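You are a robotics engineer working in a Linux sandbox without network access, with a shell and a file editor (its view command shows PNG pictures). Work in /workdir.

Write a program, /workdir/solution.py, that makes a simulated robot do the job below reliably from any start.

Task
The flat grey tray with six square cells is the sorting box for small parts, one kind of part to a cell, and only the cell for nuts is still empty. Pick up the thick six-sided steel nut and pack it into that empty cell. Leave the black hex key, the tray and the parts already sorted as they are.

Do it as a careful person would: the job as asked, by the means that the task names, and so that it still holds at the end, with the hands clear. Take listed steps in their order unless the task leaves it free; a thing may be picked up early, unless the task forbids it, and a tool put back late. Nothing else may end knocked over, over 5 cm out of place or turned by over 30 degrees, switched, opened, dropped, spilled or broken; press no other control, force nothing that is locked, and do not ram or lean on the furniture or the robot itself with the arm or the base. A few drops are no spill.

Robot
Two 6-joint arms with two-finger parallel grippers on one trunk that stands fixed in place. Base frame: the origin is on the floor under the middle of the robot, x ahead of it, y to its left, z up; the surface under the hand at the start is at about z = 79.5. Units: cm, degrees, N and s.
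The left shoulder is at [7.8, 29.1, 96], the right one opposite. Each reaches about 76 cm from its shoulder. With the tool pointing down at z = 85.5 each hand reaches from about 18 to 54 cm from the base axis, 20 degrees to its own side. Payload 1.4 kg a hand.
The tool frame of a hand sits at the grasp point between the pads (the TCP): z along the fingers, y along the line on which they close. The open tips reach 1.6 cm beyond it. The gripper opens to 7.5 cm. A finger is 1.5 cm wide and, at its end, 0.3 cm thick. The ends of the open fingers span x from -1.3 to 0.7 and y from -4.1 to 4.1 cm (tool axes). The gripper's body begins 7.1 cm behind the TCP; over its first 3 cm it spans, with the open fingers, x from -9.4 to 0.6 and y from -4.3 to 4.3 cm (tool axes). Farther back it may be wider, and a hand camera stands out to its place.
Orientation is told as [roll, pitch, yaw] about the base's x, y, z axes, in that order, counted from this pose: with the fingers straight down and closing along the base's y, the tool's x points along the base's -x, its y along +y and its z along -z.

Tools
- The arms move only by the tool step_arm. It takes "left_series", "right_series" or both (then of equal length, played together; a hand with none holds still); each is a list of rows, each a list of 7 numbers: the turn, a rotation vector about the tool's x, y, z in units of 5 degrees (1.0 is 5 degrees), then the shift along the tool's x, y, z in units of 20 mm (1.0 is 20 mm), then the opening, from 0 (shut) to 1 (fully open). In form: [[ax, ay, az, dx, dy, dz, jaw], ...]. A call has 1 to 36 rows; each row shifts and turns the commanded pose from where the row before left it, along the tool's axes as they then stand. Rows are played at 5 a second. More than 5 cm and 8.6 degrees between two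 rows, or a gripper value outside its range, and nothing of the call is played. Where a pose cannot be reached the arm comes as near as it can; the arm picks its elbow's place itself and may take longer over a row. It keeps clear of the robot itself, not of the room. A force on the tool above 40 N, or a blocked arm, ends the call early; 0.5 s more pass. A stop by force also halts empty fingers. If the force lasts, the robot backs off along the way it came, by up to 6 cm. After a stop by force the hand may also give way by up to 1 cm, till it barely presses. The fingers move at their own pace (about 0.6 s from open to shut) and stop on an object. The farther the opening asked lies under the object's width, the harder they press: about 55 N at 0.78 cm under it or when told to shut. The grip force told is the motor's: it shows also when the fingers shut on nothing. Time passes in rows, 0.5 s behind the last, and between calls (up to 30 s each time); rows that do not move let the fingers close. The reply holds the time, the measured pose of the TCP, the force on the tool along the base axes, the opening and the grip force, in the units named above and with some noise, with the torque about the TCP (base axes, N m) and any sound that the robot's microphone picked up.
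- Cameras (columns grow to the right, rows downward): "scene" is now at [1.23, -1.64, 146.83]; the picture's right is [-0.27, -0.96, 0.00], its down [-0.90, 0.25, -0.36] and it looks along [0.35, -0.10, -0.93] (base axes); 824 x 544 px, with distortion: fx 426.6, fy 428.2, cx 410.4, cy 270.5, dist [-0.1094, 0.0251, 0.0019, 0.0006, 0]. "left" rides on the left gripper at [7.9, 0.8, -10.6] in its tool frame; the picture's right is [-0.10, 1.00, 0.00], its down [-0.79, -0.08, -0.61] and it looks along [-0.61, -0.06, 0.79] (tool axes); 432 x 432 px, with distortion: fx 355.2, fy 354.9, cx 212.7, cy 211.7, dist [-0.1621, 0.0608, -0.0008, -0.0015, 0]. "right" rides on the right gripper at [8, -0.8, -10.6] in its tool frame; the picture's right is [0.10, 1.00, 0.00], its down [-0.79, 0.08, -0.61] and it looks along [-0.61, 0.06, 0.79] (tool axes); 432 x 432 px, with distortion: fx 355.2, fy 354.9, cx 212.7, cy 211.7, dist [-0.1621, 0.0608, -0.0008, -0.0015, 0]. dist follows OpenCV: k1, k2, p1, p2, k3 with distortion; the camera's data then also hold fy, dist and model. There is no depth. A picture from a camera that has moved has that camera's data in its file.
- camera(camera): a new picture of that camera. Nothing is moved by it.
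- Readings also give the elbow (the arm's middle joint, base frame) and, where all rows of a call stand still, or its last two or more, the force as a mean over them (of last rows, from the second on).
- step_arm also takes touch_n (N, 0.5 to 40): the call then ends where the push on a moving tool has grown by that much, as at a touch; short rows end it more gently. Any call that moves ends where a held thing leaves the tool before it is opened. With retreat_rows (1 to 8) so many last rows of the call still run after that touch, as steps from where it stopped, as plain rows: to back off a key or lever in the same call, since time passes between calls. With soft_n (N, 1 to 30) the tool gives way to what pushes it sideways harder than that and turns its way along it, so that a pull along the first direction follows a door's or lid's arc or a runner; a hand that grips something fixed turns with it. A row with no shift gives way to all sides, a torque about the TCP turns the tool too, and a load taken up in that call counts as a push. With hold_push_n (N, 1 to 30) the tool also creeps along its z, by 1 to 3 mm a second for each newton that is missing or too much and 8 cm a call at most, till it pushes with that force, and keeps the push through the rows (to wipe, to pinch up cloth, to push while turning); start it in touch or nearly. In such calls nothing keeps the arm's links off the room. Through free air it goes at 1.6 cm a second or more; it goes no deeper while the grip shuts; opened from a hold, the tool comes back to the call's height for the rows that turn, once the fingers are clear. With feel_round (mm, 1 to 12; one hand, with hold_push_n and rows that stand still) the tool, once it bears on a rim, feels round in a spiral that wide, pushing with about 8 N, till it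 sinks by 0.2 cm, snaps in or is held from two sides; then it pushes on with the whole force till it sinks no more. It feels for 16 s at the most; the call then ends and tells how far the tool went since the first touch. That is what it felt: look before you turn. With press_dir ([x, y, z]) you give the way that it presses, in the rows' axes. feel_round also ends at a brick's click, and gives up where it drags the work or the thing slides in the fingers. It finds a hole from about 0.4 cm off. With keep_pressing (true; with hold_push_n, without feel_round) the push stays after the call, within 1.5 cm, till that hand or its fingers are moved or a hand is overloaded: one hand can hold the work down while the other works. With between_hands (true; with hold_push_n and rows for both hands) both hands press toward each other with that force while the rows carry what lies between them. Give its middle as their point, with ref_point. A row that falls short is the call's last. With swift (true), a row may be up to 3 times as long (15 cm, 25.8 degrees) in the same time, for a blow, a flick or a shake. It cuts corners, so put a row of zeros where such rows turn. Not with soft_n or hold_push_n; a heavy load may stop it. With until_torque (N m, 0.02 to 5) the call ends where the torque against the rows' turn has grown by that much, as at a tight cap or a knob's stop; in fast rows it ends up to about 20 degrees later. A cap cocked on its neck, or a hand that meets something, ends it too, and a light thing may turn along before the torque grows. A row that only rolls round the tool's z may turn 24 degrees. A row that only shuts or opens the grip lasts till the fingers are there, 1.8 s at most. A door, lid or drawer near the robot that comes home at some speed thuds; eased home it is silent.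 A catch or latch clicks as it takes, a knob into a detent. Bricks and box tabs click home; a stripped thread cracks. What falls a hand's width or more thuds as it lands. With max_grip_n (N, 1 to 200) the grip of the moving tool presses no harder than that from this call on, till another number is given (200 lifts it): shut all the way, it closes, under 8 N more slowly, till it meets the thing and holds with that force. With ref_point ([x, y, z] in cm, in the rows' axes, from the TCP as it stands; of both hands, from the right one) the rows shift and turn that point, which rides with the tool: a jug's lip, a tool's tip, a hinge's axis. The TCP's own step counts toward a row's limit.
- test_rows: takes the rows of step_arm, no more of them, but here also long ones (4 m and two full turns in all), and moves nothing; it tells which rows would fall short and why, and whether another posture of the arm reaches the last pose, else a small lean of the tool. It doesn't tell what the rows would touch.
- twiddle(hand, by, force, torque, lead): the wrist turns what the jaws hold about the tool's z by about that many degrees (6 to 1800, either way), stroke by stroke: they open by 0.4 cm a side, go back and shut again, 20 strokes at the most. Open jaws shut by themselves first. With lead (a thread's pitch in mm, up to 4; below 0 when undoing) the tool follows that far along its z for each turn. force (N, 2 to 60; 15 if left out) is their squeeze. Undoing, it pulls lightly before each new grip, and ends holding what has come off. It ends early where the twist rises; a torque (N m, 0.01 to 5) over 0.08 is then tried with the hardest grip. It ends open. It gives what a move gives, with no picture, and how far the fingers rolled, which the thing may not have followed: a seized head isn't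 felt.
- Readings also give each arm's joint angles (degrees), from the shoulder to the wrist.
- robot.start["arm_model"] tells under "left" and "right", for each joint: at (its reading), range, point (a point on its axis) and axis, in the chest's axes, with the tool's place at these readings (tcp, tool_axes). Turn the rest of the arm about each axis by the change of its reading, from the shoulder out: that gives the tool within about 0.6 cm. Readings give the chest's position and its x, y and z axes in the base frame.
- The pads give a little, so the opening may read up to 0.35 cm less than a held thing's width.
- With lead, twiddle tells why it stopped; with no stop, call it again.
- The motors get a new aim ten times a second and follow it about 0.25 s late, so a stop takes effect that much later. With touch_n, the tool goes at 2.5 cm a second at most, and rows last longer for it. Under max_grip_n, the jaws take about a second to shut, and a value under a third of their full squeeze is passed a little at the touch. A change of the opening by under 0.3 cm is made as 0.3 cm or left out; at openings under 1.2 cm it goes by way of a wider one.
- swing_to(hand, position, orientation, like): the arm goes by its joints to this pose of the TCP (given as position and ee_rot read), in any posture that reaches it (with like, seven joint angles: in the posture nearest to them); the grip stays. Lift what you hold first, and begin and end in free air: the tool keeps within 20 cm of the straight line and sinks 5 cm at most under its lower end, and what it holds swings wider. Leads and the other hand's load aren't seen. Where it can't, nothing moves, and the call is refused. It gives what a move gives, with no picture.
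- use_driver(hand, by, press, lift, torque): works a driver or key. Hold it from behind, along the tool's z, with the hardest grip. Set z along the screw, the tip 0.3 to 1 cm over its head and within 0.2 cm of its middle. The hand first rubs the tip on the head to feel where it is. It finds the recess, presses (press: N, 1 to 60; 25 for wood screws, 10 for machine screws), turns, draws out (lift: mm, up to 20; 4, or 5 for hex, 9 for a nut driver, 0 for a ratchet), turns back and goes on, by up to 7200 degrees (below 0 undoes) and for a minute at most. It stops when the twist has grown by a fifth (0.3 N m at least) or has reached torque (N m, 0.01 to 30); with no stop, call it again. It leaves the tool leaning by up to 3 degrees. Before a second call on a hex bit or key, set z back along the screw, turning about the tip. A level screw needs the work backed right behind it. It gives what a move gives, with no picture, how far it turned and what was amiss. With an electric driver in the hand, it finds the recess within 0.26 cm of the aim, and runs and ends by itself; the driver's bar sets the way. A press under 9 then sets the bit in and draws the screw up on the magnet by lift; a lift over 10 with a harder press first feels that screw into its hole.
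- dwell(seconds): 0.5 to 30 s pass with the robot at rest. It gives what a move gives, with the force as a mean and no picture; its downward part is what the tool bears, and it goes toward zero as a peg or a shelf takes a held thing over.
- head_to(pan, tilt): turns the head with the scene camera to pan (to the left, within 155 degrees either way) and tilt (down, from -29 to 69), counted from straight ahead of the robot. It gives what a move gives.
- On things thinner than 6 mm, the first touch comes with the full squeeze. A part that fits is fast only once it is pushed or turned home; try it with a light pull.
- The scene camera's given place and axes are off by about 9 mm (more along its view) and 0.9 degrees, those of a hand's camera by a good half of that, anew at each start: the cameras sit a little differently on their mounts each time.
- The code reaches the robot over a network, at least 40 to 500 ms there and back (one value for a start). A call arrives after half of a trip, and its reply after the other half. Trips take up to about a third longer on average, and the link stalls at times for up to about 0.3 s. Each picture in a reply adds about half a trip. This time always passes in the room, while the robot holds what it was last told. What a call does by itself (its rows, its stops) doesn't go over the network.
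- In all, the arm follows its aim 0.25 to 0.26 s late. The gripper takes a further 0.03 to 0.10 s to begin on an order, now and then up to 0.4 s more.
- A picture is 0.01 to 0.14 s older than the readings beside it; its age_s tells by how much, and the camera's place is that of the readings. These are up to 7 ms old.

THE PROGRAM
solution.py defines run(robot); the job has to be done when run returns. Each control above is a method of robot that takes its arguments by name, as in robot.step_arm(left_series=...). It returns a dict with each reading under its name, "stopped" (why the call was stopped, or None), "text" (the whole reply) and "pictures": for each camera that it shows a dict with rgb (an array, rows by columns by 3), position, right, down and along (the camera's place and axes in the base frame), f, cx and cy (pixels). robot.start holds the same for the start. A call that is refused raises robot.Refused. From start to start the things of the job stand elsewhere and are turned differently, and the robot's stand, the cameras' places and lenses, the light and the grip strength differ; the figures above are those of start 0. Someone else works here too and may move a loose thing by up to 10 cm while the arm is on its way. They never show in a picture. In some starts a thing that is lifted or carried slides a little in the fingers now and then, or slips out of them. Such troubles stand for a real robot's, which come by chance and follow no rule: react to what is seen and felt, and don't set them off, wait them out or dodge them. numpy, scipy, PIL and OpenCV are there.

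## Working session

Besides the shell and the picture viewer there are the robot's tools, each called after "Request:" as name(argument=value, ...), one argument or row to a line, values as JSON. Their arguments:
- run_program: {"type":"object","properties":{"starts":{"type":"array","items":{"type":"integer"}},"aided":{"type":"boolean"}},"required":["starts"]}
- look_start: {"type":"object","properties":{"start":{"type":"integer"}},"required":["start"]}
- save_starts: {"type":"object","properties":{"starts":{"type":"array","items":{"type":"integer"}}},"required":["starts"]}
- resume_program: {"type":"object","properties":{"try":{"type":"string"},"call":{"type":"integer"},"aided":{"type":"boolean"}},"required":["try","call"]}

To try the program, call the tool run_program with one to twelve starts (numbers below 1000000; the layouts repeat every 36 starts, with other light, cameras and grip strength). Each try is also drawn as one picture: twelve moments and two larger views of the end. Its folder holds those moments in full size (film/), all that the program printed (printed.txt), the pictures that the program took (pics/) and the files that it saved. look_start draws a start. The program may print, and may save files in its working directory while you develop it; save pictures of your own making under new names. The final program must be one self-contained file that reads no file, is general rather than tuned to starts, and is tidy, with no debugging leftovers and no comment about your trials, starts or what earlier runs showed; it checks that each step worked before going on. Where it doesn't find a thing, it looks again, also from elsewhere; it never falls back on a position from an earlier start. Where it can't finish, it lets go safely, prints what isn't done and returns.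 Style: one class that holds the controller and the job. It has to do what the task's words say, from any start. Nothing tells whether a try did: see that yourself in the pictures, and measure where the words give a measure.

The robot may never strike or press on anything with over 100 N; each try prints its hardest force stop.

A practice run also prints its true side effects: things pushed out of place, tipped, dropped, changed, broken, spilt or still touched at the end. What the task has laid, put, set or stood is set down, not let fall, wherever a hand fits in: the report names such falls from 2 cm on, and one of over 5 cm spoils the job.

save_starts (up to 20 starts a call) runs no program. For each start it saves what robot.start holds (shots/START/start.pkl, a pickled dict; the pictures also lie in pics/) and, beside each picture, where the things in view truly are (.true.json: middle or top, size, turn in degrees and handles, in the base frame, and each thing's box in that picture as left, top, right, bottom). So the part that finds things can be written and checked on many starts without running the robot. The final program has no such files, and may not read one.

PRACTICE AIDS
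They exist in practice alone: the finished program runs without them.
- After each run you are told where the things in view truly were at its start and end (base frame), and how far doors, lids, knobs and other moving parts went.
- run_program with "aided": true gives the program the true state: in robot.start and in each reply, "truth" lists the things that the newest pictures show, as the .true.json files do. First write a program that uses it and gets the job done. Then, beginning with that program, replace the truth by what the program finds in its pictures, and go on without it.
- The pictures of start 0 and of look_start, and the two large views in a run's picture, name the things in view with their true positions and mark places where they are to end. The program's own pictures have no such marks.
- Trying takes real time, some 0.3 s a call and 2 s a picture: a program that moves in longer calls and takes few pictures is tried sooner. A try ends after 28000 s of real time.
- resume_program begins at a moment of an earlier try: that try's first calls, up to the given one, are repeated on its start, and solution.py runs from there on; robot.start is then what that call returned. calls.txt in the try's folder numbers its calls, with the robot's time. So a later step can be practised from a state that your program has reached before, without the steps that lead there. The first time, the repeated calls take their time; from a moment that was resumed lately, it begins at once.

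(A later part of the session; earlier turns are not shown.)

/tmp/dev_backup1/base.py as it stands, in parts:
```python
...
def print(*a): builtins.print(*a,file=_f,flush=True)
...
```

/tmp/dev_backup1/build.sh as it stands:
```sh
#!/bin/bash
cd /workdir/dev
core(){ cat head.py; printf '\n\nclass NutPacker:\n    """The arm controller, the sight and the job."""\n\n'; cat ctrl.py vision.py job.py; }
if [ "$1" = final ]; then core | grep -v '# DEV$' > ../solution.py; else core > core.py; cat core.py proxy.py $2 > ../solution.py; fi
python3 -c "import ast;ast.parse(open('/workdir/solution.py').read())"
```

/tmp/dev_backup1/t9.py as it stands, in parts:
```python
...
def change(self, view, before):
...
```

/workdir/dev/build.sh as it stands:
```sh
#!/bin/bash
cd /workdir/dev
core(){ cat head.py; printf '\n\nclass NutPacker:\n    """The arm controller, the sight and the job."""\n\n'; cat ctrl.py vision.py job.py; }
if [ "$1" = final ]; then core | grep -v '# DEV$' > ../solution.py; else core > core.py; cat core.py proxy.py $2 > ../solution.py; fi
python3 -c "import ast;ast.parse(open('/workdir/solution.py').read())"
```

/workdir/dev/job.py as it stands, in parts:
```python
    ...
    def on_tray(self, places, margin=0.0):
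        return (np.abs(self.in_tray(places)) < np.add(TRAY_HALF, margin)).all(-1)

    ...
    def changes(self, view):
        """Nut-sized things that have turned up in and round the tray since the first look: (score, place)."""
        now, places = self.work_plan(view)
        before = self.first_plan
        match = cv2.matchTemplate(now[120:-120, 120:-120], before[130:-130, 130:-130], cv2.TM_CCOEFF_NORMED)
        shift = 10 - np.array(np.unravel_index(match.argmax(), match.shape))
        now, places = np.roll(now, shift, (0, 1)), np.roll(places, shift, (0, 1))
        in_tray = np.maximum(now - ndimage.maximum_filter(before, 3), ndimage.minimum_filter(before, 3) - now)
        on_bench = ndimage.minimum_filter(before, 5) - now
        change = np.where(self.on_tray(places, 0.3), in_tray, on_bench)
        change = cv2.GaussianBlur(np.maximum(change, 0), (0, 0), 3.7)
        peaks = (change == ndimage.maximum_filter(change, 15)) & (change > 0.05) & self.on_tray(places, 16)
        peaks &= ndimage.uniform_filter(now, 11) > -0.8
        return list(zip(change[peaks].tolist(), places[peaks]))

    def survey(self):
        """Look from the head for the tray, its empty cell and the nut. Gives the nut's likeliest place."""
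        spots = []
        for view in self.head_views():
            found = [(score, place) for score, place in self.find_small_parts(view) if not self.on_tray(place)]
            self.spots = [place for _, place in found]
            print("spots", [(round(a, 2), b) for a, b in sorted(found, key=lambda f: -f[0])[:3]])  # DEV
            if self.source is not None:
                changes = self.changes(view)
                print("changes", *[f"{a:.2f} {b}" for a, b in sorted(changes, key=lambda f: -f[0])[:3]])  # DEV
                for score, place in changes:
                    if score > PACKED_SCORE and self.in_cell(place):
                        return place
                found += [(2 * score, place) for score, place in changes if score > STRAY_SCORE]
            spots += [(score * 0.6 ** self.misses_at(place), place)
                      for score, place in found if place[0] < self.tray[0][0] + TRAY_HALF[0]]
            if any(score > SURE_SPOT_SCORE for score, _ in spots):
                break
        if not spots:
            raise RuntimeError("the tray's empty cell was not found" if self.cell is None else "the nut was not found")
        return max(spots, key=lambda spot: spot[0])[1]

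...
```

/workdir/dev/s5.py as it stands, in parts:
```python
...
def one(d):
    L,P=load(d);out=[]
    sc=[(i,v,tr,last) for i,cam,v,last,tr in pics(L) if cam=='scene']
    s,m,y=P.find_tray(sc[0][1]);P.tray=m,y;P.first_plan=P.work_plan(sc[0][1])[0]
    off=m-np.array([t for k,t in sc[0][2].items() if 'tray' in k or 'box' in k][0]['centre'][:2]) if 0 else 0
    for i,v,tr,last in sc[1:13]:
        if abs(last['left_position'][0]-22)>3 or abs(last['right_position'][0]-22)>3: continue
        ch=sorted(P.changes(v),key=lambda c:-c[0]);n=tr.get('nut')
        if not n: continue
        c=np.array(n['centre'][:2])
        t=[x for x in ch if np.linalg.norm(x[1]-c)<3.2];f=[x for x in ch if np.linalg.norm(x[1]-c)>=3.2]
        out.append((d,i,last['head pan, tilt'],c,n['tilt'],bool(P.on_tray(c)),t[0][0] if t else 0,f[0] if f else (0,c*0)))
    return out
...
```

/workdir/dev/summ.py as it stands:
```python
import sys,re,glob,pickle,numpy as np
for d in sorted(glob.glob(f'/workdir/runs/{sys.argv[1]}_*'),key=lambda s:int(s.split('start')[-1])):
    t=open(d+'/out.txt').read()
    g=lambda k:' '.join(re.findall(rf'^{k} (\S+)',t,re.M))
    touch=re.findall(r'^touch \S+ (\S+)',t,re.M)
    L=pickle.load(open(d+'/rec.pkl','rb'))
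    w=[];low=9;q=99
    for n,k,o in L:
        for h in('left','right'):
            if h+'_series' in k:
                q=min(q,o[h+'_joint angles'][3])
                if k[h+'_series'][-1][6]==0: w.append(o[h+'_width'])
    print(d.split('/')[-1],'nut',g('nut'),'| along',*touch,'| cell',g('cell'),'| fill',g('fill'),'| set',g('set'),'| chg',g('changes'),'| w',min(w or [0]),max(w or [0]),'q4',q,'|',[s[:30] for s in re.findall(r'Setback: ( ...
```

```bash
cd /workdir/runs; for s in 3 9; do echo == $s; grep -v '^spots\|^fetch\|^cell\|^fill\|^touch' 014_start$s/out.txt | cut -c1-80 | head -44; done; for s in 1 34 42 17; do echo == $s; grep -v '^spots\|^fetch\|^cell\|^fill\|^changes\|^survey' 014_start$s/out.txt | cut -c1-80 | awk '/TRUE.*\] 90 /{p=1} p||/TRUE|Setb/'; done
```

```text
== 3
survey [44.9  5.7] (array([63.6,  0.4]), 0.0) [-4.75  0.  ]
TRUE [44.2, 4.9, 79.9] 0 144.0
nut 0.42 [44.44  3.58] 19 False
nut 0.46 [44.17  3.61] 25 False
nut 0.38 [43.81  3.96] 18 False
nut 0.37 [43.99  4.06] -42 False
Setback: injected drop.
changes 0.23 [46.5  4.3]
survey [46.7   4.35] (array([63.6,  0.4]), 0.0) [-4.75  0.  ]
TRUE [45.9, 3.7, 79.9] 0 -13.0
nut 0.45 [46.11  2.47] -9 False 0.24 [46.68  1.84] 231 True
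nut 0.48 [45.75  2.6 ] -6 False 0.22 [46.28  2.21] 249 True
nut 0.48 [45.61  2.7 ] -7 False
Setback: injected drop.
changes 0.21 [44.85  2.95]
survey [45.2   3.15] (array([63.6,  0.4]), 0.0) [-4.75  0.  ]
TRUE [44.4, 2.4, 79.9] 180 -36.0
nut 0.43 [44.64  0.94] -35 False 0.24 [45.14  0.3 ] 223 True
nut 0.46 [44.59  0.96] -26 False 0.25 [44.97  0.53] 225 True
nut 0.38 [44.    1.48] 16 False
nut 0.38 [44.11  1.51] -41 False
Setback: injected drop.
changes
changes 0.05 [ 79.65 -27.8 ] 0.05 [ 67.35 -12.8 ]
changes 0.10 [72.75 -2.45] 0.05 [66.  14.2]
changes 0.16 [39.15  9.4 ] 0.12 [85.05  9.55] 0.11 [ 80.7 -28.7]
survey [39.15  9.4 ] (array([63.6,  0.4]), 0.0) [-4.75  0.  ]
TRUE [14.5, 16.4, 0.8] 90 161.0
nut 0.23 [44.06 12.8 ] 332 True 0.11 [39.55  8.33] -4 False
nut 0.18 [41.55 12.11] 349 True 0.09 [44.33 12.73] -22 False
Setback: no nut lies where it was expected.
changes 0.07 [72.6 -2.3] 0.07 [84.9  7.3] 0.07 [88.8 28.9]
changes 0.06 [68.4   4.75] 0.06 [72.15  4.  ] 0.05 [ 67.2 -12.8]
changes 0.08 [72.45 -2.75] 0.06 [66.   14.35] 0.05 [85.05  7.6 ]
changes 0.12 [72.15 -3.05] 0.12 [ 80.55 -28.55] 0.06 [72.15  5.65]
survey [ 49.1  -11.55] (array([63.6,  0.4]), 0.0) [-4.75  0.  ]
== 9
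survey [46.1  -1.35] (array([60.2, -7. ]), 0.5) [-4.75  0.  ]
TRUE [45.6, 0.3, 79.9] 0 -23.0
nut 0.57 [45.19  0.62] -23 False
nut 0.60 [45.25  0.51] 35 False
nut 0.57 [45.3   0.27] -23 False
Setback: injected drop.
changes 0.10 [43.5  -1.45]
survey [44.75 -1.2 ] (array([60.2, -7. ]), 0.5) [-4.75  0.  ]
TRUE [44.4, 0.4, 79.9] 0 -25.0
nut 0.49 [43.99  0.71] -23 False 0.19 [43.76 -0.02] -13 True
nut 0.57 [44.03  0.6 ] -25 False 0.19 [44.07  0.71] -45 True
nut 0.54 [43.99  0.4 ] -22 False
Setback: injected drop.
changes
changes 0.09 [ 70.43 -10.42] 0.09 [ 70.07 -20.47] 0.07 [ 66.32 -21.26]
changes 0.15 [ 34.62 -15.42] 0.08 [ 68.18 -10.03] 0.07 [81.63 12.59]
changes 0.08 [ 69.41 -10.3 ] 0.08 [66.27  6.3 ] 0.07 [85.69  2.44]
survey [ 34.62 -15.42] (array([60.8, -7. ]), 1.0) [-4.75  0.  ]
TRUE [41.1, 2.9, 0.8] 90 -147.0
nut 0.25 [ 36.18 -16.16] 10 False 0.22 [ 40.1  -19.78] -4 True
nut 0.23 [ 42.63 -17.96] 178 True 0.17 [ 37.39 -18.51] 6 False
nut 0.22 [ 42.91 -16.87] 160 True
Setback: no nut lies where it was expected.
changes 0.05 [ 82.86 -25.7 ]
changes 0.09 [ 70.28 -10.42] 0.08 [ 70.07 -20.47] 0.06 [37.45 21.24]
changes 0.15 [ 34.62 -15.42] 0.10 [ 68.03 -10.03] 0.07 [84.15 -1.04]
changes 0.10 [ 69.38 -10.38] 0.09 [50.35  4.01] 0.09 [66.39  5.8 ]
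survey [ 34.62 -15.42] (array([60.8, -7. ]), 0.5) [-4.75  0.  ]
TRUE [41.1, 2.9, 0.8] 90 -147.0
nut 0.21 [ 36.3  -16.39] 31 True 0.17 [ 36.87 -20.06] 17 False
nut 0.18 [ 36.48 -15.69] 28 True 0.18 [ 36.99 -14.05] -22 False
Setback: no nut lies where it was expected.
changes 0.10 [ 69.26 -10.14] 0.08 [ 85.37 -31.01] 0.08 [ 85.32 -28.01]
changes 0.09 [ 70.28 -10.62] 0.07 [ 69.86 -14.38] 0.07 [69.53  6.17]
changes 0.16 [ 34.17 -15.27] 0.09 [81.64 12.14] 0.08 [68.18 -9.88]
changes 0.08 [60.56  6.65] 0.08 [ 69.41 -10.3 ] 0.07 [85.7   1.54]
survey [ 34.17 -15.27] (array([60.8, -7. ]), 1.0) [-4.75  0.  ]
TRUE [41.1, 2.9, 0.8] 90 -147.0
nut 0.29 [ 34.78 -15.58] 3 True 0.19 [ 35.46 -15.02] 5 False
nut 0.29 [ 35.13 -15.24] 1 True 0.19 [ 35.69 -14.74] -2 False
Setback: the fingers met no surface.
changes
changes 0.10 [ 70.43 -10.57] 0.08 [ 70.06 -20.17] 0.06 [ 70.93 -16.72]
changes 0.10 [68.41 -2.67] 0.09 [81.64 11.84] 0.08 [84.15 -1.04]
== 1
TRUE [40.4, 14.6, 79.9] 0 2.0
Setback: injected drop.
TRUE [45.5, 14.0, 79.9] 180 176.0
Setback: injected drop.
TRUE [40.9, 11.7, 79.9] 0 129.0
Setback: injected drop.
TRUE [41.8, 11.1, 80.3] 90 -44.0
nut 0.45 [41.74 10.47] 134 True 0.28 [41.4  10.91] 13 False
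nut 0.49 [41.87 10.81] 313 True 0.27 [41.54 11.17] -19 False
nut 0.40 [41.79 10.77] 311 True
touch 79.52 -0.04 -0.05
set 0.03 [52.55  0.02 80.78]
Done: the nut lies in the tray's empty cell.
== 34
TRUE [46.6, 14.0, 79.9] 0 160.0
Setback: injected drop.
TRUE [45.6, 11.9, 79.9] 180 162.0
Setback: injected drop.
TRUE [46.5, 6.3, 79.9] 180 160.0
Setback: injected drop.
TRUE [45.8, 5.2, 79.9] 180 131.0
Setback: injected drop.
TRUE [44.7, 3.7, 80.3] 90 -162.0
nut 0.24 [44.49  3.5 ] 35 True 0.20 [44.57  2.83] -31 False
nut 0.27 [44.7   3.61] 31 True 0.20 [44.27  3.41] -37 False
nut 0.51 [44.8   3.44] -160 True
touch 79.55 -0.11 -0.17
set 0.06 [60.26 -5.51 80.34]
Done: the nut lies in the tray's empty cell.
== 42
TRUE [51.1, 5.6, 79.9] 0 -165.0
Setback: injected drop.
TRUE [51.1, 0.7, 80.3] 90 177.0
nut 0.23 [50.84 -0.59] -1 True 0.20 [50.23 -0.57] -41 False
nut 0.30 [51.27 -0.5 ] -3 True 0.20 [51.31 -0.34] -30 False
nut 0.45 [51.52 -0.26] -183 True
touch 79.43 0.23 0.25
set 0.21 [ 60.61 -11.64  79.85]
Done: the nut lies in the tray's empty cell.
== 17
TRUE [49.9, 2.8, 79.9] 0 -3.0
Setback: no nut lies where it was expected.
TRUE [46.0, 9.2, 79.9] 0 -1.0
Setback: injected drop.
TRUE [43.9, 8.9, 80.3] 90 -112.0
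nut 0.40 [44.15  7.62] 246 True 0.32 [43.82  7.73] -3 False
nut 0.45 [43.81  7.75] 248 True 0.33 [43.54  7.8 ] -42 False
nut 0.54 [43.58  7.98] 248 True
touch 79.79 -0.36 0.11
nut 0.51 [43.67  8.04] 249 True
touch 79.79 0.02 0.1
set 0.75 [60.17 -1.01 81.49]
Done: the nut lies in the tray's empty cell.
```

```bash
cd /workdir/dev; python3 - <<'E'
s=open('job.py').read()
old=s[s.index("        peaks = (change == ndimage.maximum_filter(change, 15))"):s.index("    def survey(")]
new='''        peaks = (change == ndimage.maximum_filter(change, 15)) & (change > 0.05) & (change < 0.55)
        return [(float(change[i, j]), places[i, j]) for i, j in np.argwhere(peaks & self.on_tray(places, 16))
                if np.median(now[i - 12:i + 13, j - 12:j + 13]) > -0.3]

'''
s=s.replace(old,new)
open('job.py','w').write(s)
E
./build.sh dev; sed -i "s/for i,v,tr,last in sc\[1:13\]/for i,v,tr,last in sc[1:22]/; s/        if not n: continue/        n=n or dict(centre=[0,0,0],tilt=-1)/; s/ch=sorted(P.changes(v),key=lambda c:-c\[0\])/ch=sorted([c for c in P.changes(v) if c[1][0]<m[0]+10],key=lambda c:-c[0])/" s5.py
python3 - <<'E'
s=open('/workdir/dev/s5.py').read()
s=s[:s.index("    plain=")]+'''    print('true',np.percentile([a[6] for a in A if a[6]>0],[0,2,5,10,50,100]),len(A))
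    for a in A:
        if a[7][0]>0.115 or 0<a[6]<0.16: print(*a[:6],f'true {a[6]:.2f} false {a[7][0]:.2f}',a[7][1])
'''
open('/workdir/dev/s5.py','w').write(s)
E
OMP_NUM_THREADS=1 OPENBLAS_NUM_THREADS=1 python3 s5.py '008*' '009*' '010*' '011*' '014*'
```

```text
true [0.1  0.15 0.16 0.2  0.25 0.39] 152
008_start6 39 [-0.1, 52.0] [ 60.4 -11. ] 0 True true 0.00 false 0.29 [ 63.7  -11.87]
011_start47 5 [20.0, 56.0] [52.5 -4.2] 0 False true 0.00 false 0.13 [69.66 -3.16]
014_start1 51 [0.1, 52.0] [40.9 11.7] 0 False true 0.16 false 0.00 [0. 0.]
014_start1 52 [0.1, 52.0] [40.9 11.7] 0 False true 0.16 false 0.00 [0. 0.]
014_start3 113 [0.0, 64.0] [0 0] -1 False true 0.00 false 0.12 [72.15 -3.05]
014_start3 114 [0.0, 64.0] [0 0] -1 False true 0.00 false 0.12 [72.15 -3.05]
014_start34 52 [-0.1, 51.9] [45.6 11.9] 180 False true 0.15 false 0.00 [0. 0.]
014_start34 53 [-0.1, 51.9] [45.6 11.9] 180 False true 0.15 false 0.00 [0. 0.]
014_start9 27 [0.0, 52.0] [44.4  0.4] 0 False true 0.10 false 0.00 [0. 0.]
014_start9 28 [0.0, 52.0] [44.4  0.4] 0 False true 0.10 false 0.00 [0. 0.]
014_start9 55 [-20.0, 56.0] [41.1  2.9] 90 False true 0.00 false 0.19 [ 34.77 -15.47]
014_start9 79 [-20.0, 56.1] [41.1  2.9] 90 False true 0.00 false 0.19 [ 34.77 -15.47]
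014_start9 81 [0.0, 64.0] [41.1  2.9] 90 False true 0.00 false 0.12 [50.35  4.01]
014_start9 94 [-20.0, 56.1] [41.1  2.9] 90 False true 0.00 false 0.20 [ 34.32 -15.33]
014_start9 124 [-20.1, 56.1] [41.1  2.9] 90 False true 0.00 false 0.13 [ 34.62 -15.47]
```

```bash
cd /workdir/dev; python3 - <<'E'
import re,glob,numpy as np
o=[]
for d in sorted(glob.glob('/workdir/runs/0*_start*')):
    try:t=open(d+'/out.txt').read()
    except: continue
    m=re.search(r'^survey \[([^\]]*)\].*\nfetch.*\n(?:TRUE.*\n)?nut (\S+) \[([^\]]*)\]',t,re.M)
    if m and float(m[2])>.33: o.append((d[14:],np.array(m[3].split(),float)-np.array(m[1].split(),float)))
D=np.array([x[1] for x in o]);print(len(D),D.mean(0),D.std(0))
print([(a,b.round(1).tolist()) for a,b in o if np.abs(b).max()>3])
E
./build.sh dev
```

```text
51 [-0.52058824 -0.39156863] [1.19821176 1.57498755]
[('008_start20', [-0.6, -4.7]), ('013_start42', [-2.1, -3.7]), ('014_start1', [4.7, -0.1])]
```

Request:
run_program(
  starts=[78,79,80,81,82,83,84,85,86,87,88,89],
)

```text
start 78: the program ran to its end; ended at 80 s after 47 calls; force stops 0; side effects: none; picture: runs/015_start78/film.png
truly, at the start (base frame, cm): nut middle [51.1, 5.6, 79.9], turned -165.0 degrees; middle front tray well top [60.3, -10.9, 79.8], turned -90.0 degrees; hex key middle [47.5, -13.4, 79.9], turned -165.0 degrees; bolt middle [60.2, -20.1, 80.8], turned -90.0 degrees; bolt middle [60.3, -1.5, 80.8], turned -90.0 degrees; six-well puck tray middle [65.0, -10.9, 80.1], turned -90.0 degrees; insulating tape middle [69.8, -10.9, 80.8], turned -90.0 degrees
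truly, at the end (base frame, cm): nut middle [60.1, -11.2, 80.3], turned 138.0 degrees; middle front tray well top [60.3, -11.0, 79.8], turned -90.0 degrees; hex key middle [47.5, -13.4, 79.9], turned -165.0 degrees
truly, parts that move: start button slides from 0 (shut) to 4 (open) mm: -0 at the start, -0 to -0 on the way, -0 at the end; stop button slides from 0 (shut) to 4 (open) mm: -0 at the start, -0 to -0 on the way, -0 at the end; reset button slides from 0 (shut) to 4 (open) mm: -0 at the start, -0 to -0 on the way, -0 at the end; jog button slides from 0 (shut) to 4 (open) mm: -0 at the start, -0 to -0 on the way, -0 at the end; read button slides from 0 (shut) to 4 (open) mm: -0 at the start, -0 to -0 on the way, -0 at the end; zero button slides from 0 (shut) to 4 (open) mm: -0 at the start, -0 to -0 on the way, -0 at the end

start 79: the program ran to its end; ended at 58 s after 46 calls; force stops 0; side effects: none; picture: runs/015_start79/film.png
truly, at the start (base frame, cm): nut middle [44.9, 1.9, 79.9], turned 148.0 degrees; middle front tray well top [65.3, -12.7, 79.8], turned -90.0 degrees; hex key middle [51.2, -33.5, 79.9], turned -172.0 degrees; bolt middle [65.2, -21.9, 80.8], turned -90.0 degrees; bolt middle [65.3, -3.3, 80.8], turned -90.0 degrees; six-well puck tray middle [70.0, -12.7, 80.1], turned -90.0 degrees
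truly, at the end (base frame, cm): nut middle [64.9, -13.2, 80.3], turned 136.0 degrees; middle front tray well top [65.3, -12.7, 79.8], turned -90.0 degrees; hex key middle [51.2, -33.5, 79.9], turned -172.0 degrees
truly, parts that move: start button slides from 0 (shut) to 4 (open) mm: -0 at the start, -0 to -0 on the way, -0 at the end; stop button slides from 0 (shut) to 4 (open) mm: -0 at the start, -0 to -0 on the way, -0 at the end; reset button slides from 0 (shut) to 4 (open) mm: -0 at the start, -0 to -0 on the way, -0 at the end; jog button slides from 0 (shut) to 4 (open) mm: -0 at the start, -0 to -0 on the way, -0 at the end; read button slides from 0 (shut) to 4 (open) mm: -0 at the start, -0 to -0 on the way, -0 at the end; zero button slides from 0 (shut) to 4 (open) mm: -0 at the start, -0 to -0 on the way, -0 at the end

start 80: the program ran to its end; ended at 65 s after 37 calls; force stops 0; side effects: none; picture: runs/015_start80/film.png
truly, at the start (base frame, cm): nut middle [43.5, 9.7, 79.9], turned 101.0 degrees; middle front tray well top [65.3, -4.1, 79.8], turned -90.0 degrees; hex key middle [44.8, -13.7, 79.9], turned -75.0 degrees; bolt middle [65.3, 5.3, 80.8], turned -90.0 degrees
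truly, at the end (base frame, cm): nut middle [64.2, -4.7, 80.3], turned 83.0 degrees; middle front tray well top [65.3, -4.1, 79.8], turned -90.0 degrees; hex key middle [44.8, -13.7, 79.9], turned -75.0 degrees
truly, parts that move: jog button slides from 0 (shut) to 4 (open) mm: -0 at the start, -0 to -0 on the way, -0 at the end; reset button slides from 0 (shut) to 4 (open) mm: -0 at the start, -0 to -0 on the way, -0 at the end; read button slides from 0 (shut) to 4 (open) mm: -0 at the start, -0 to -0 on the way, -0 at the end; stop button slides from 0 (shut) to 4 (open) mm: -0 at the start, -0 to -0 on the way, -0 at the end; zero button slides from 0 (shut) to 4 (open) mm: -0 at the start, -0 to -0 on the way, -0 at the end; start button slides from 0 (shut) to 4 (open) mm: -0 at the start, -0 to -0 on the way, -0 at the end

start 81: the program ran to its end; ended at 59 s after 38 calls; force stops 0; side effects: none; picture: runs/015_start81/film.png
truly, at the start (base frame, cm): nut middle [45.6, 0.3, 79.9], turned -23.0 degrees; middle front tray well top [55.5, -5.0, 79.8], turned -90.0 degrees; hex key middle [43.2, -15.0, 79.9], turned -90.0 degrees; bolt middle [55.4, -14.2, 80.8], turned -90.0 degrees; bolt middle [55.5, 4.4, 80.8], turned -90.0 degrees; six-well puck tray middle [60.2, -5.0, 80.1], turned -90.0 degrees; bolt middle [65.0, -14.2, 80.8], turned -90.0 degrees; bolt middle [65.0, 4.2, 80.8], turned -90.0 degrees; insulating tape middle [65.0, -5.0, 80.8], turned -90.0 degrees
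truly, at the end (base frame, cm): nut middle [55.2, -4.9, 80.3], turned -35.0 degrees; middle front tray well top [55.5, -5.0, 79.8], turned -90.0 degrees; hex key middle [43.2, -15.0, 79.9], turned -90.0 degrees
truly, parts that move: stop button slides from 0 (shut) to 4 (open) mm: -0 at the start, -0 to -0 on the way, -0 at the end; start button slides from 0 (shut) to 4 (open) mm: -0 at the start, -0 to -0 on the way, -0 at the end; reset button slides from 0 (shut) to 4 (open) mm: -0 at the start, -0 to -0 on the way, -0 at the end; jog button slides from 0 (shut) to 4 (open) mm: -0 at the start, -0 to -0 on the way, -0 at the end; read button slides from 0 (shut) to 4 (open) mm: -0 at the start, -0 to -0 on the way, -0 at the end

start 82: the program ran to its end; ended at 69 s after 48 calls; force stops 0; side effects: none; picture: runs/015_start82/film.png
truly, at the start (base frame, cm): nut middle [40.4, -1.3, 79.9], turned -146.0 degrees; middle front tray well top [55.3, 1.2, 79.8], turned -90.0 degrees; hex key middle [49.7, -21.3, 79.9], turned 81.0 degrees; bolt middle [55.3, 10.6, 80.8], turned -90.0 degrees; bolt middle [55.2, -8.0, 80.8], turned -90.0 degrees; six-well puck tray middle [60.0, 1.2, 80.1], turned -90.0 degrees; bolt middle [64.8, 10.4, 80.8], turned -90.0 degrees; puck carrier middle [64.5, 24.0, 80.1], turned -90.0 degrees; insulating tape middle [64.8, 1.2, 80.8], turned -90.0 degrees; bolt middle [64.8, -8.0, 80.8], turned -90.0 degrees
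truly, at the end (base frame, cm): nut middle [55.5, 1.4, 80.3], turned -87.0 degrees; middle front tray well top [55.3, 1.2, 79.8], turned -90.0 degrees; hex key middle [49.7, -21.3, 79.9], turned 81.0 degrees
truly, parts that move: stop button slides from 0 (shut) to 4 (open) mm: -0 at the start, -0 to -0 on the way, -0 at the end; start button slides from 0 (shut) to 4 (open) mm: -0 at the start, -0 to -0 on the way, -0 at the end; reset button slides from 0 (shut) to 4 (open) mm: -0 at the start, -0 to -0 on the way, -0 at the end; jog button slides from 0 (shut) to 4 (open) mm: -0 at the start, -0 to -0 on the way, -0 at the end; read button slides from 0 (shut) to 4 (open) mm: -0 at the start, -0 to -0 on the way, -0 at the end; zero button slides from 0 (shut) to 4 (open) mm: -0 at the start, -0 to -0 on the way, -0 at the end; direction switch turns from -30 (shut) to 30 (open) degrees: -30 at the start, -30 to -30 on the way, -30 at the end

start 83: the program ran to its end; ended at 77 s after 55 calls; force stops 0; side effects: none; picture: runs/015_start83/film.png
truly, at the start (base frame, cm): nut middle [52.5, -4.2, 79.9], turned -158.0 degrees; middle front tray well top [60.3, -6.3, 79.8], turned -90.0 degrees; hex key middle [45.8, -25.0, 79.9], turned -82.0 degrees; bolt middle [60.3, 3.1, 80.8], turned -90.0 degrees; bolt middle [60.2, -15.5, 80.8], turned -90.0 degrees; six-well puck tray middle [65.0, -6.3, 80.1], turned -90.0 degrees; bolt middle [69.8, 2.9, 80.8], turned -90.0 degrees
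truly, at the end (base frame, cm): nut middle [60.1, -6.3, 80.3], turned -155.0 degrees; middle front tray well top [60.3, -6.3, 79.8], turned -90.0 degrees; hex key middle [45.8, -25.0, 79.9], turned -82.0 degrees
truly, parts that move: jog button slides from 0 (shut) to 4 (open) mm: -0 at the start, -0 to -0 on the way, -0 at the end; reset button slides from 0 (shut) to 4 (open) mm: -0 at the start, -0 to -0 on the way, -0 at the end; read button slides from 0 (shut) to 4 (open) mm: -0 at the start, -0 to -0 on the way, -0 at the end; stop button slides from 0 (shut) to 4 (open) mm: -0 at the start, -0 to -0 on the way, -0 at the end; zero button slides from 0 (shut) to 4 (open) mm: -0 at the start, -0 to -0 on the way, -0 at the end; start button slides from 0 (shut) to 4 (open) mm: -0 at the start, -0 to -0 on the way, -0 at the end

start 84: the program ran to its end; ended at 49 s after 36 calls; force stops 0; side effects: none; picture: runs/015_start84/film.png
truly, at the start (base frame, cm): nut middle [47.9, -2.0, 79.9], turned -50.0 degrees; middle front tray well top [65.3, -12.6, 79.8], turned -90.0 degrees; hex key middle [46.5, -31.3, 79.9], turned -148.0 degrees; bolt middle [65.2, -21.8, 80.8], turned -90.0 degrees; bolt middle [65.3, -3.2, 80.8], turned -90.0 degrees
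truly, at the end (base frame, cm): nut middle [65.0, -12.8, 80.3], turned -103.0 degrees; middle front tray well top [65.3, -12.6, 79.8], turned -90.0 degrees; hex key middle [46.5, -31.3, 79.9], turned -148.0 degrees
truly, parts that move: stop button slides from 0 (shut) to 4 (open) mm: -0 at the start, -0 to -0 on the way, -0 at the end; reset button slides from 0 (shut) to 4 (open) mm: -0 at the start, -0 to -0 on the way, -0 at the end; start button slides from 0 (shut) to 4 (open) mm: -0 at the start, -0 to -0 on the way, -0 at the end; jog button slides from 0 (shut) to 4 (open) mm: -0 at the start, -0 to -0 on the way, -0 at the end; read button slides from 0 (shut) to 4 (open) mm: -0 at the start, -0 to -0 on the way, -0 at the end; zero button slides from 0 (shut) to 4 (open) mm: -0 at the start, -0 to -0 on the way, -0 at the end

start 85: the program ran to its end; ended at 54 s after 38 calls; force stops 0; side effects: none; picture: runs/015_start85/film.png
truly, at the start (base frame, cm): nut middle [47.0, 14.0, 79.9], turned -28.0 degrees; middle front tray well top [55.3, -0.9, 79.8], turned -90.0 degrees; hex key middle [40.2, -6.5, 79.9], turned -37.0 degrees; bolt middle [55.3, 8.5, 80.8], turned -90.0 degrees; bolt middle [55.2, -10.1, 80.8], turned -90.0 degrees; six-well puck tray middle [60.0, -0.9, 80.1], turned -90.0 degrees; bolt middle [64.8, 8.3, 80.8], turned -90.0 degrees; bolt middle [64.8, -10.1, 80.8], turned -90.0 degrees; insulating tape middle [64.8, -0.9, 80.8], turned -90.0 degrees; puck carrier middle [64.5, 34.0, 80.1], turned -90.0 degrees
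truly, at the end (base frame, cm): nut middle [55.4, -0.6, 80.3], turned -31.0 degrees; middle front tray well top [55.3, -0.9, 79.8], turned -90.0 degrees; hex key middle [40.2, -6.5, 79.9], turned -37.0 degrees
truly, parts that move: start button slides from 0 (shut) to 4 (open) mm: -0 at the start, -0 to -0 on the way, -0 at the end; stop button slides from 0 (shut) to 4 (open) mm: -0 at the start, -0 to -0 on the way, -0 at the end; reset button slides from 0 (shut) to 4 (open) mm: -0 at the start, -0 to -0 on the way, -0 at the end; jog button slides from 0 (shut) to 4 (open) mm: -0 at the start, -0 to -0 on the way, -0 at the end; read button slides from 0 (shut) to 4 (open) mm: -0 at the start, -0 to -0 on the way, -0 at the end; zero button slides from 0 (shut) to 4 (open) mm: -0 at the start, -0 to -0 on the way, -0 at the end

start 86: the program ran to its end; ended at 90 s after 55 calls; force stops 0; side effects: none; picture: runs/015_start86/film.png
truly, at the start (base frame, cm): nut middle [43.4, 8.3, 79.9], turned 165.0 degrees; middle front tray well top [60.3, -3.6, 79.8], turned -90.0 degrees; hex key middle [55.1, -26.1, 79.9], turned -24.0 degrees; bolt middle [60.3, 5.8, 80.8], turned -90.0 degrees; bolt middle [60.2, -12.8, 80.8], turned -90.0 degrees; six-well puck tray middle [65.0, -3.6, 80.1], turned -90.0 degrees
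truly, at the end (base frame, cm): nut middle [59.0, -2.7, 80.3], turned 146.0 degrees; middle front tray well top [60.3, -3.6, 79.8], turned -90.0 degrees; hex key middle [55.1, -26.1, 79.9], turned -24.0 degrees
truly, parts that move: start button slides from 0 (shut) to 4 (open) mm: -0 at the start, -0 to -0 on the way, -0 at the end; stop button slides from 0 (shut) to 4 (open) mm: -0 at the start, -0 to -0 on the way, -0 at the end; reset button slides from 0 (shut) to 4 (open) mm: -0 at the start, -0 to -0 on the way, -0 at the end; jog button slides from 0 (shut) to 4 (open) mm: -0 at the start, -0 to -0 on the way, -0 at the end; direction switch turns from -30 (shut) to 30 (open) degrees: -30 at the start, -30 to -30 on the way, -30 at the end; read button slides from 0 (shut) to 4 (open) mm: -0 at the start, -0 to -0 on the way, -0 at the end; zero button slides from 0 (shut) to 4 (open) mm: -0 at the start, -0 to -0 on the way, -0 at the end

start 87: the program ran to its end; ended at 66 s after 38 calls; force stops 0; side effects: none; picture: runs/015_start87/film.png
truly, at the start (base frame, cm): nut middle [44.3, 5.2, 79.9], turned 58.0 degrees; middle front tray well top [55.3, 5.0, 79.8], turned -90.0 degrees; hex key middle [45.5, -11.9, 79.9], turned -87.0 degrees; bolt middle [55.2, -4.2, 80.8], turned -90.0 degrees; bolt middle [55.3, 14.4, 80.8], turned -90.0 degrees; six-well puck tray middle [60.0, 5.0, 80.1], turned -90.0 degrees; bolt middle [64.8, -4.2, 80.8], turned -90.0 degrees; bolt middle [64.8, 14.2, 80.8], turned -90.0 degrees; insulating tape middle [64.8, 5.0, 80.8], turned -90.0 degrees
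truly, at the end (base frame, cm): nut middle [55.0, 5.1, 80.3], turned 33.0 degrees; middle front tray well top [55.3, 4.9, 79.8], turned -90.0 degrees; hex key middle [45.5, -11.9, 79.9], turned -87.0 degrees; bolt middle [55.3, 14.3, 80.8], turned -90.0 degrees
truly, parts that move: reset button slides from 0 (shut) to 4 (open) mm: -0 at the start, -0 to -0 on the way, -0 at the end; stop button slides from 0 (shut) to 4 (open) mm: -0 at the start, -0 to -0 on the way, -0 at the end; jog button slides from 0 (shut) to 4 (open) mm: -0 at the start, -0 to -0 on the way, -0 at the end; start button slides from 0 (shut) to 4 (open) mm: -0 at the start, -0 to -0 on the way, -0 at the end; read button slides from 0 (shut) to 4 (open) mm: -0 at the start, -0 to -0 on the way, -0 at the end

start 88: the program ran to its end; ended at 62 s after 46 calls; force stops 0; side effects: none; picture: runs/015_start88/film.png
truly, at the start (base frame, cm): nut middle [39.5, 16.8, 79.9], turned 130.0 degrees; middle front tray well top [60.3, 3.3, 79.8], turned -90.0 degrees; hex key middle [47.0, -17.5, 79.9], turned -160.0 degrees; bolt middle [60.3, 12.7, 80.8], turned -90.0 degrees; bolt middle [60.2, -5.9, 80.8], turned -90.0 degrees; puck carrier middle [69.5, 29.0, 80.1], turned -90.0 degrees; six-well puck tray middle [65.0, 3.3, 80.1], turned -90.0 degrees; bolt middle [69.8, 12.5, 80.8], turned -90.0 degrees
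truly, at the end (base frame, cm): nut middle [59.7, 3.6, 80.3], turned 97.0 degrees; middle front tray well top [60.3, 3.3, 79.8], turned -90.0 degrees; hex key middle [47.0, -17.5, 79.9], turned -160.0 degrees
truly, parts that move: start button slides from 0 (shut) to 4 (open) mm: -0 at the start, -0 to -0 on the way, -0 at the end; stop button slides from 0 (shut) to 4 (open) mm: -0 at the start, -0 to -0 on the way, -0 at the end; reset button slides from 0 (shut) to 4 (open) mm: -0 at the start, -0 to -0 on the way, -0 at the end; jog button slides from 0 (shut) to 4 (open) mm: -0 at the start, -0 to -0 on the way, -0 at the end; read button slides from 0 (shut) to 4 (open) mm: -0 at the start, -0 to -0 on the way, -0 at the end; zero button slides from 0 (shut) to 4 (open) mm: -0 at the start, -0 to -0 on the way, -0 at the end; direction switch turns from -30 (shut) to 30 (open) degrees: -30 at the start, -30 to -30 on the way, -30 at the end

start 89: the program ran to its end; ended at 54 s after 39 calls; force stops 0; side effects: none; picture: runs/015_start89/film.png
truly, at the start (base frame, cm): nut middle [49.9, 2.8, 79.9], turned -3.0 degrees; middle front tray well top [60.1, 0.0, 79.8], turned -90.0 degrees; hex key middle [45.3, -13.7, 79.9], turned -99.0 degrees; bolt middle [60.1, 9.4, 80.8], turned -90.0 degrees; bolt middle [60.0, -9.2, 80.8], turned -90.0 degrees; puck carrier middle [64.5, 29.0, 80.1], turned -90.0 degrees; six-well puck tray middle [64.8, 0.0, 80.1], turned -90.0 degrees; bolt middle [69.6, 9.2, 80.8], turned -90.0 degrees
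truly, at the end (base frame, cm): nut middle [59.4, -0.3, 80.3], turned -32.0 degrees; middle front tray well top [60.1, 0.0, 79.8], turned -90.0 degrees; hex key middle [45.3, -13.7, 79.9], turned -99.0 degrees
truly, parts that move: stop button slides from 0 (shut) to 4 (open) mm: -0 at the start, -0 to -0 on the way, -0 at the end; reset button slides from 0 (shut) to 4 (open) mm: -0 at the start, -0 to -0 on the way, -0 at the end; start button slides from 0 (shut) to 4 (open) mm: -0 at the start, -0 to -0 on the way, -0 at the end; jog button slides from 0 (shut) to 4 (open) mm: -0 at the start, -0 to -0 on the way, -0 at the end; read button slides from 0 (shut) to 4 (open) mm: -0 at the start, -0 to -0 on the way, -0 at the end; zero button slides from 0 (shut) to 4 (open) mm: -0 at the start, -0 to -0 on the way, -0 at the end; camera hold switch turns from -30 (shut) to 30 (open) degrees: -30 at the start, -30 to -30 on the way, -30 at the end
```

```bash
cd /workdir/dev; python3 summ.py 015; grep -h '^spots' ../runs/015_*/out.txt | cut -c1-70 | head -40 | sed 's/array//g' | awk '{printf "%s | ", $0; if (NR%2==0) print ""}'
```

```text
015_start78 nut 0.48 0.05 0.53 0.59 0.57 | along 0.09 | cell 0.31 0.33 | fill 0.08 | set 0.02 | chg 0.33 | w 1.53 1.53 q4 39.8 | ['no nut lies where it was expec'] Done: th
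015_start79 nut 0.58 0.47 0.51 0.54 | along -0.56 -0.2 | cell 0.33 0.31 | fill 0.07 | set 0.5 | chg 0.34 | w 1.52 1.52 q4 43.2 | [] Done: th
015_start80 nut 0.65 0.62 0.65 | along -0.12 | cell 0.39 0.37 | fill 0.08 | set 0.09 | chg 0.32 | w 1.52 1.52 q4 41.5 | [] Done: th
015_start81 nut 0.56 0.52 0.61 | along -0.19 | cell 0.36 0.37 | fill 0.03 | set 0.01 | chg 0.29 | w 1.52 1.54 q4 42.0 | [] Done: th
015_start82 nut 0.50 0.11 0.53 0.43 0.54 | along -0.24 | cell 0.27 0.27 | fill 0.06 | set 0.94 | chg 0.23 | w 1.53 1.53 q4 41.6 | ['no nut lies where it was expec'] Done: th
015_start83 nut 0.58 0.07 0.59 0.49 0.56 0.56 | along -0.78 0.13 | cell 0.36 0.35 | fill 0.11 | set -0.11 | chg 0.31 | w 1.51 1.6 q4 42.2 | ['no nut lies where it was expec'] Done: th
015_start84 nut 0.62 0.63 0.64 | along -0.14 | cell 0.39 0.35 | fill 0.05 | set 0.82 | chg 0.37 | w 1.52 1.54 q4 42.0 | [] Done: th
015_start85 nut 0.57 0.53 0.37 | along -0.25 | cell 0.32 0.3 | fill 0.06 | set 0.19 | chg 0.29 | w 1.52 1.52 q4 41.7 | [] Done: th
015_start86 nut 0.06 0.47 0.46 0.39 0.38 | along 0.52 0.05 | cell 0.3 0.3 | fill 0.06 | set 0.37 | chg 0.33 | w 1.52 1.52 q4 42.2 | ['no nut lies where it was expec'] Done: th
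015_start87 nut 0.49 0.49 0.34 | along 0.04 | cell 0.32 0.32 | fill 0.1 | set 0.02 | chg 0.25 | w 1.54 1.54 q4 41.5 | [] Done: th
015_start88 nut 0.50 0.08 0.52 0.53 0.51 | along 0.05 | cell 0.34 0.37 | fill 0.08 | set 0.13 | chg 0.28 | w 1.52 1.52 q4 43.5 | ['no nut lies where it was expec'] Done: th
015_start89 nut 0.58 0.61 0.65 | along 0.05 | cell 0.39 0.39 | fill 0.05 | set 0.2 | chg 0.27 | w 1.52 1.52 q4 41.6 | [] Done: th
spots [(0.53, ([50.45,  5.7 ])), (0.17, ([ 39.2, -17.4]))] | spots [(0.7, ([43.25, 10.5 ])), (0.14, ([ 39.2, -17.4])), (0 | 
spots [(0.17, ([ 39.2, -17.4]))] | spots [(0.58, ([45.05,  1.35])), (0.18, ([ 45.35, -17.55])), | 
spots [(0.18, ([ 45.35, -17.55])), (0.17, ([ 55.55, -31.8 ]) | spots [(0.68, ([44.15, 11.25])), (0.19, ([46.4, -5.7])), (0. | 
spots [(0.19, ([46.4, -5.7]))] | spots [(0.55, ([47.15,  0.3 ])), (0.24, ([ 47.  , -16.65])), | 
spots [(0.23, ([ 47.  , -16.65])), (0.14, ([ 46.55, -19.65]) | spots [(0.47, ([41. , -0.9])), (0.18, ([ 36.35, -16.8 ]))] | 
spots [(0.3, ([48.35, -7.8 ])), (0.19, ([ 36.35, -16.8 ]))] | spots [(0.2, ([48.35, -7.8 ])), (0.18, ([ 36.35, -16.8 ]))] | 
spots [(0.4, ([48.5 , -7.65])), (0.21, ([ 36.5 , -16.65]))] | spots [(0.22, ([ 36.35, -16.8 ]))] | 
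spots [(0.27, ([53.15, -4.65])), (0.21, ([ 41.45, -12.45]))] | spots [(0.32, ([53.75, -4.2 ])), (0.25, ([52.55, -4.2 ])), ( | 
spots [(0.4, ([50.15,  3.75])), (0.22, ([ 41.45, -12.45]))] | spots [(0.22, ([ 41.45, -12.45]))] | 
spots [(0.51, ([47.6, -3. ])), (0.17, ([ 45.35, -17.7 ])), ( | spots [(0.19, ([ 45.2, -17.7])), (0.09, ([ 43.1 , -36.45]))] | 
spots [(0.66, ([45.8, 14.4])), (0.1, ([70.25, 26.25])), (0.0 | spots [(0.09, ([70.25, 26.25])), (0.09, ([43.85, -7.2 ])), ( | 
spots [(0.72, ([44.15,  9.3 ])), (0.2, ([ 41.75, -11.1 ])),  | spots [(0.87, ([51.8 , 15.75])), (0.2, ([ 41.75, -11.1 ]))] | 
spots [(0.2, ([ 41.75, -11.1 ]))] | spots [(0.46, ([45.2 ,  5.55])), (0.14, ([46.55, -6.6 ])), ( | 
spots [(0.15, ([46.55, -6.6 ])), (0.12, ([ 48.35, -16.35]))] | spots [(0.72, ([40.4, 16.5])), (0.26, ([ 41.9 , -12.15])), ( | 
spots [(0.68, ([45.05, 10.95])), (0.26, ([ 41.9 , -12.15])), | spots [(0.27, ([ 41.9 , -12.15])), (0.13, ([ 52.55, -14.25]) | 
spots [(0.4, ([50.45,  1.8 ])), (0.18, ([ 36.2 , -13.35])),  | spots [(0.19, ([ 36.2 , -13.35])), (0.08, ([ 47.3, -20.4]))] | 
```

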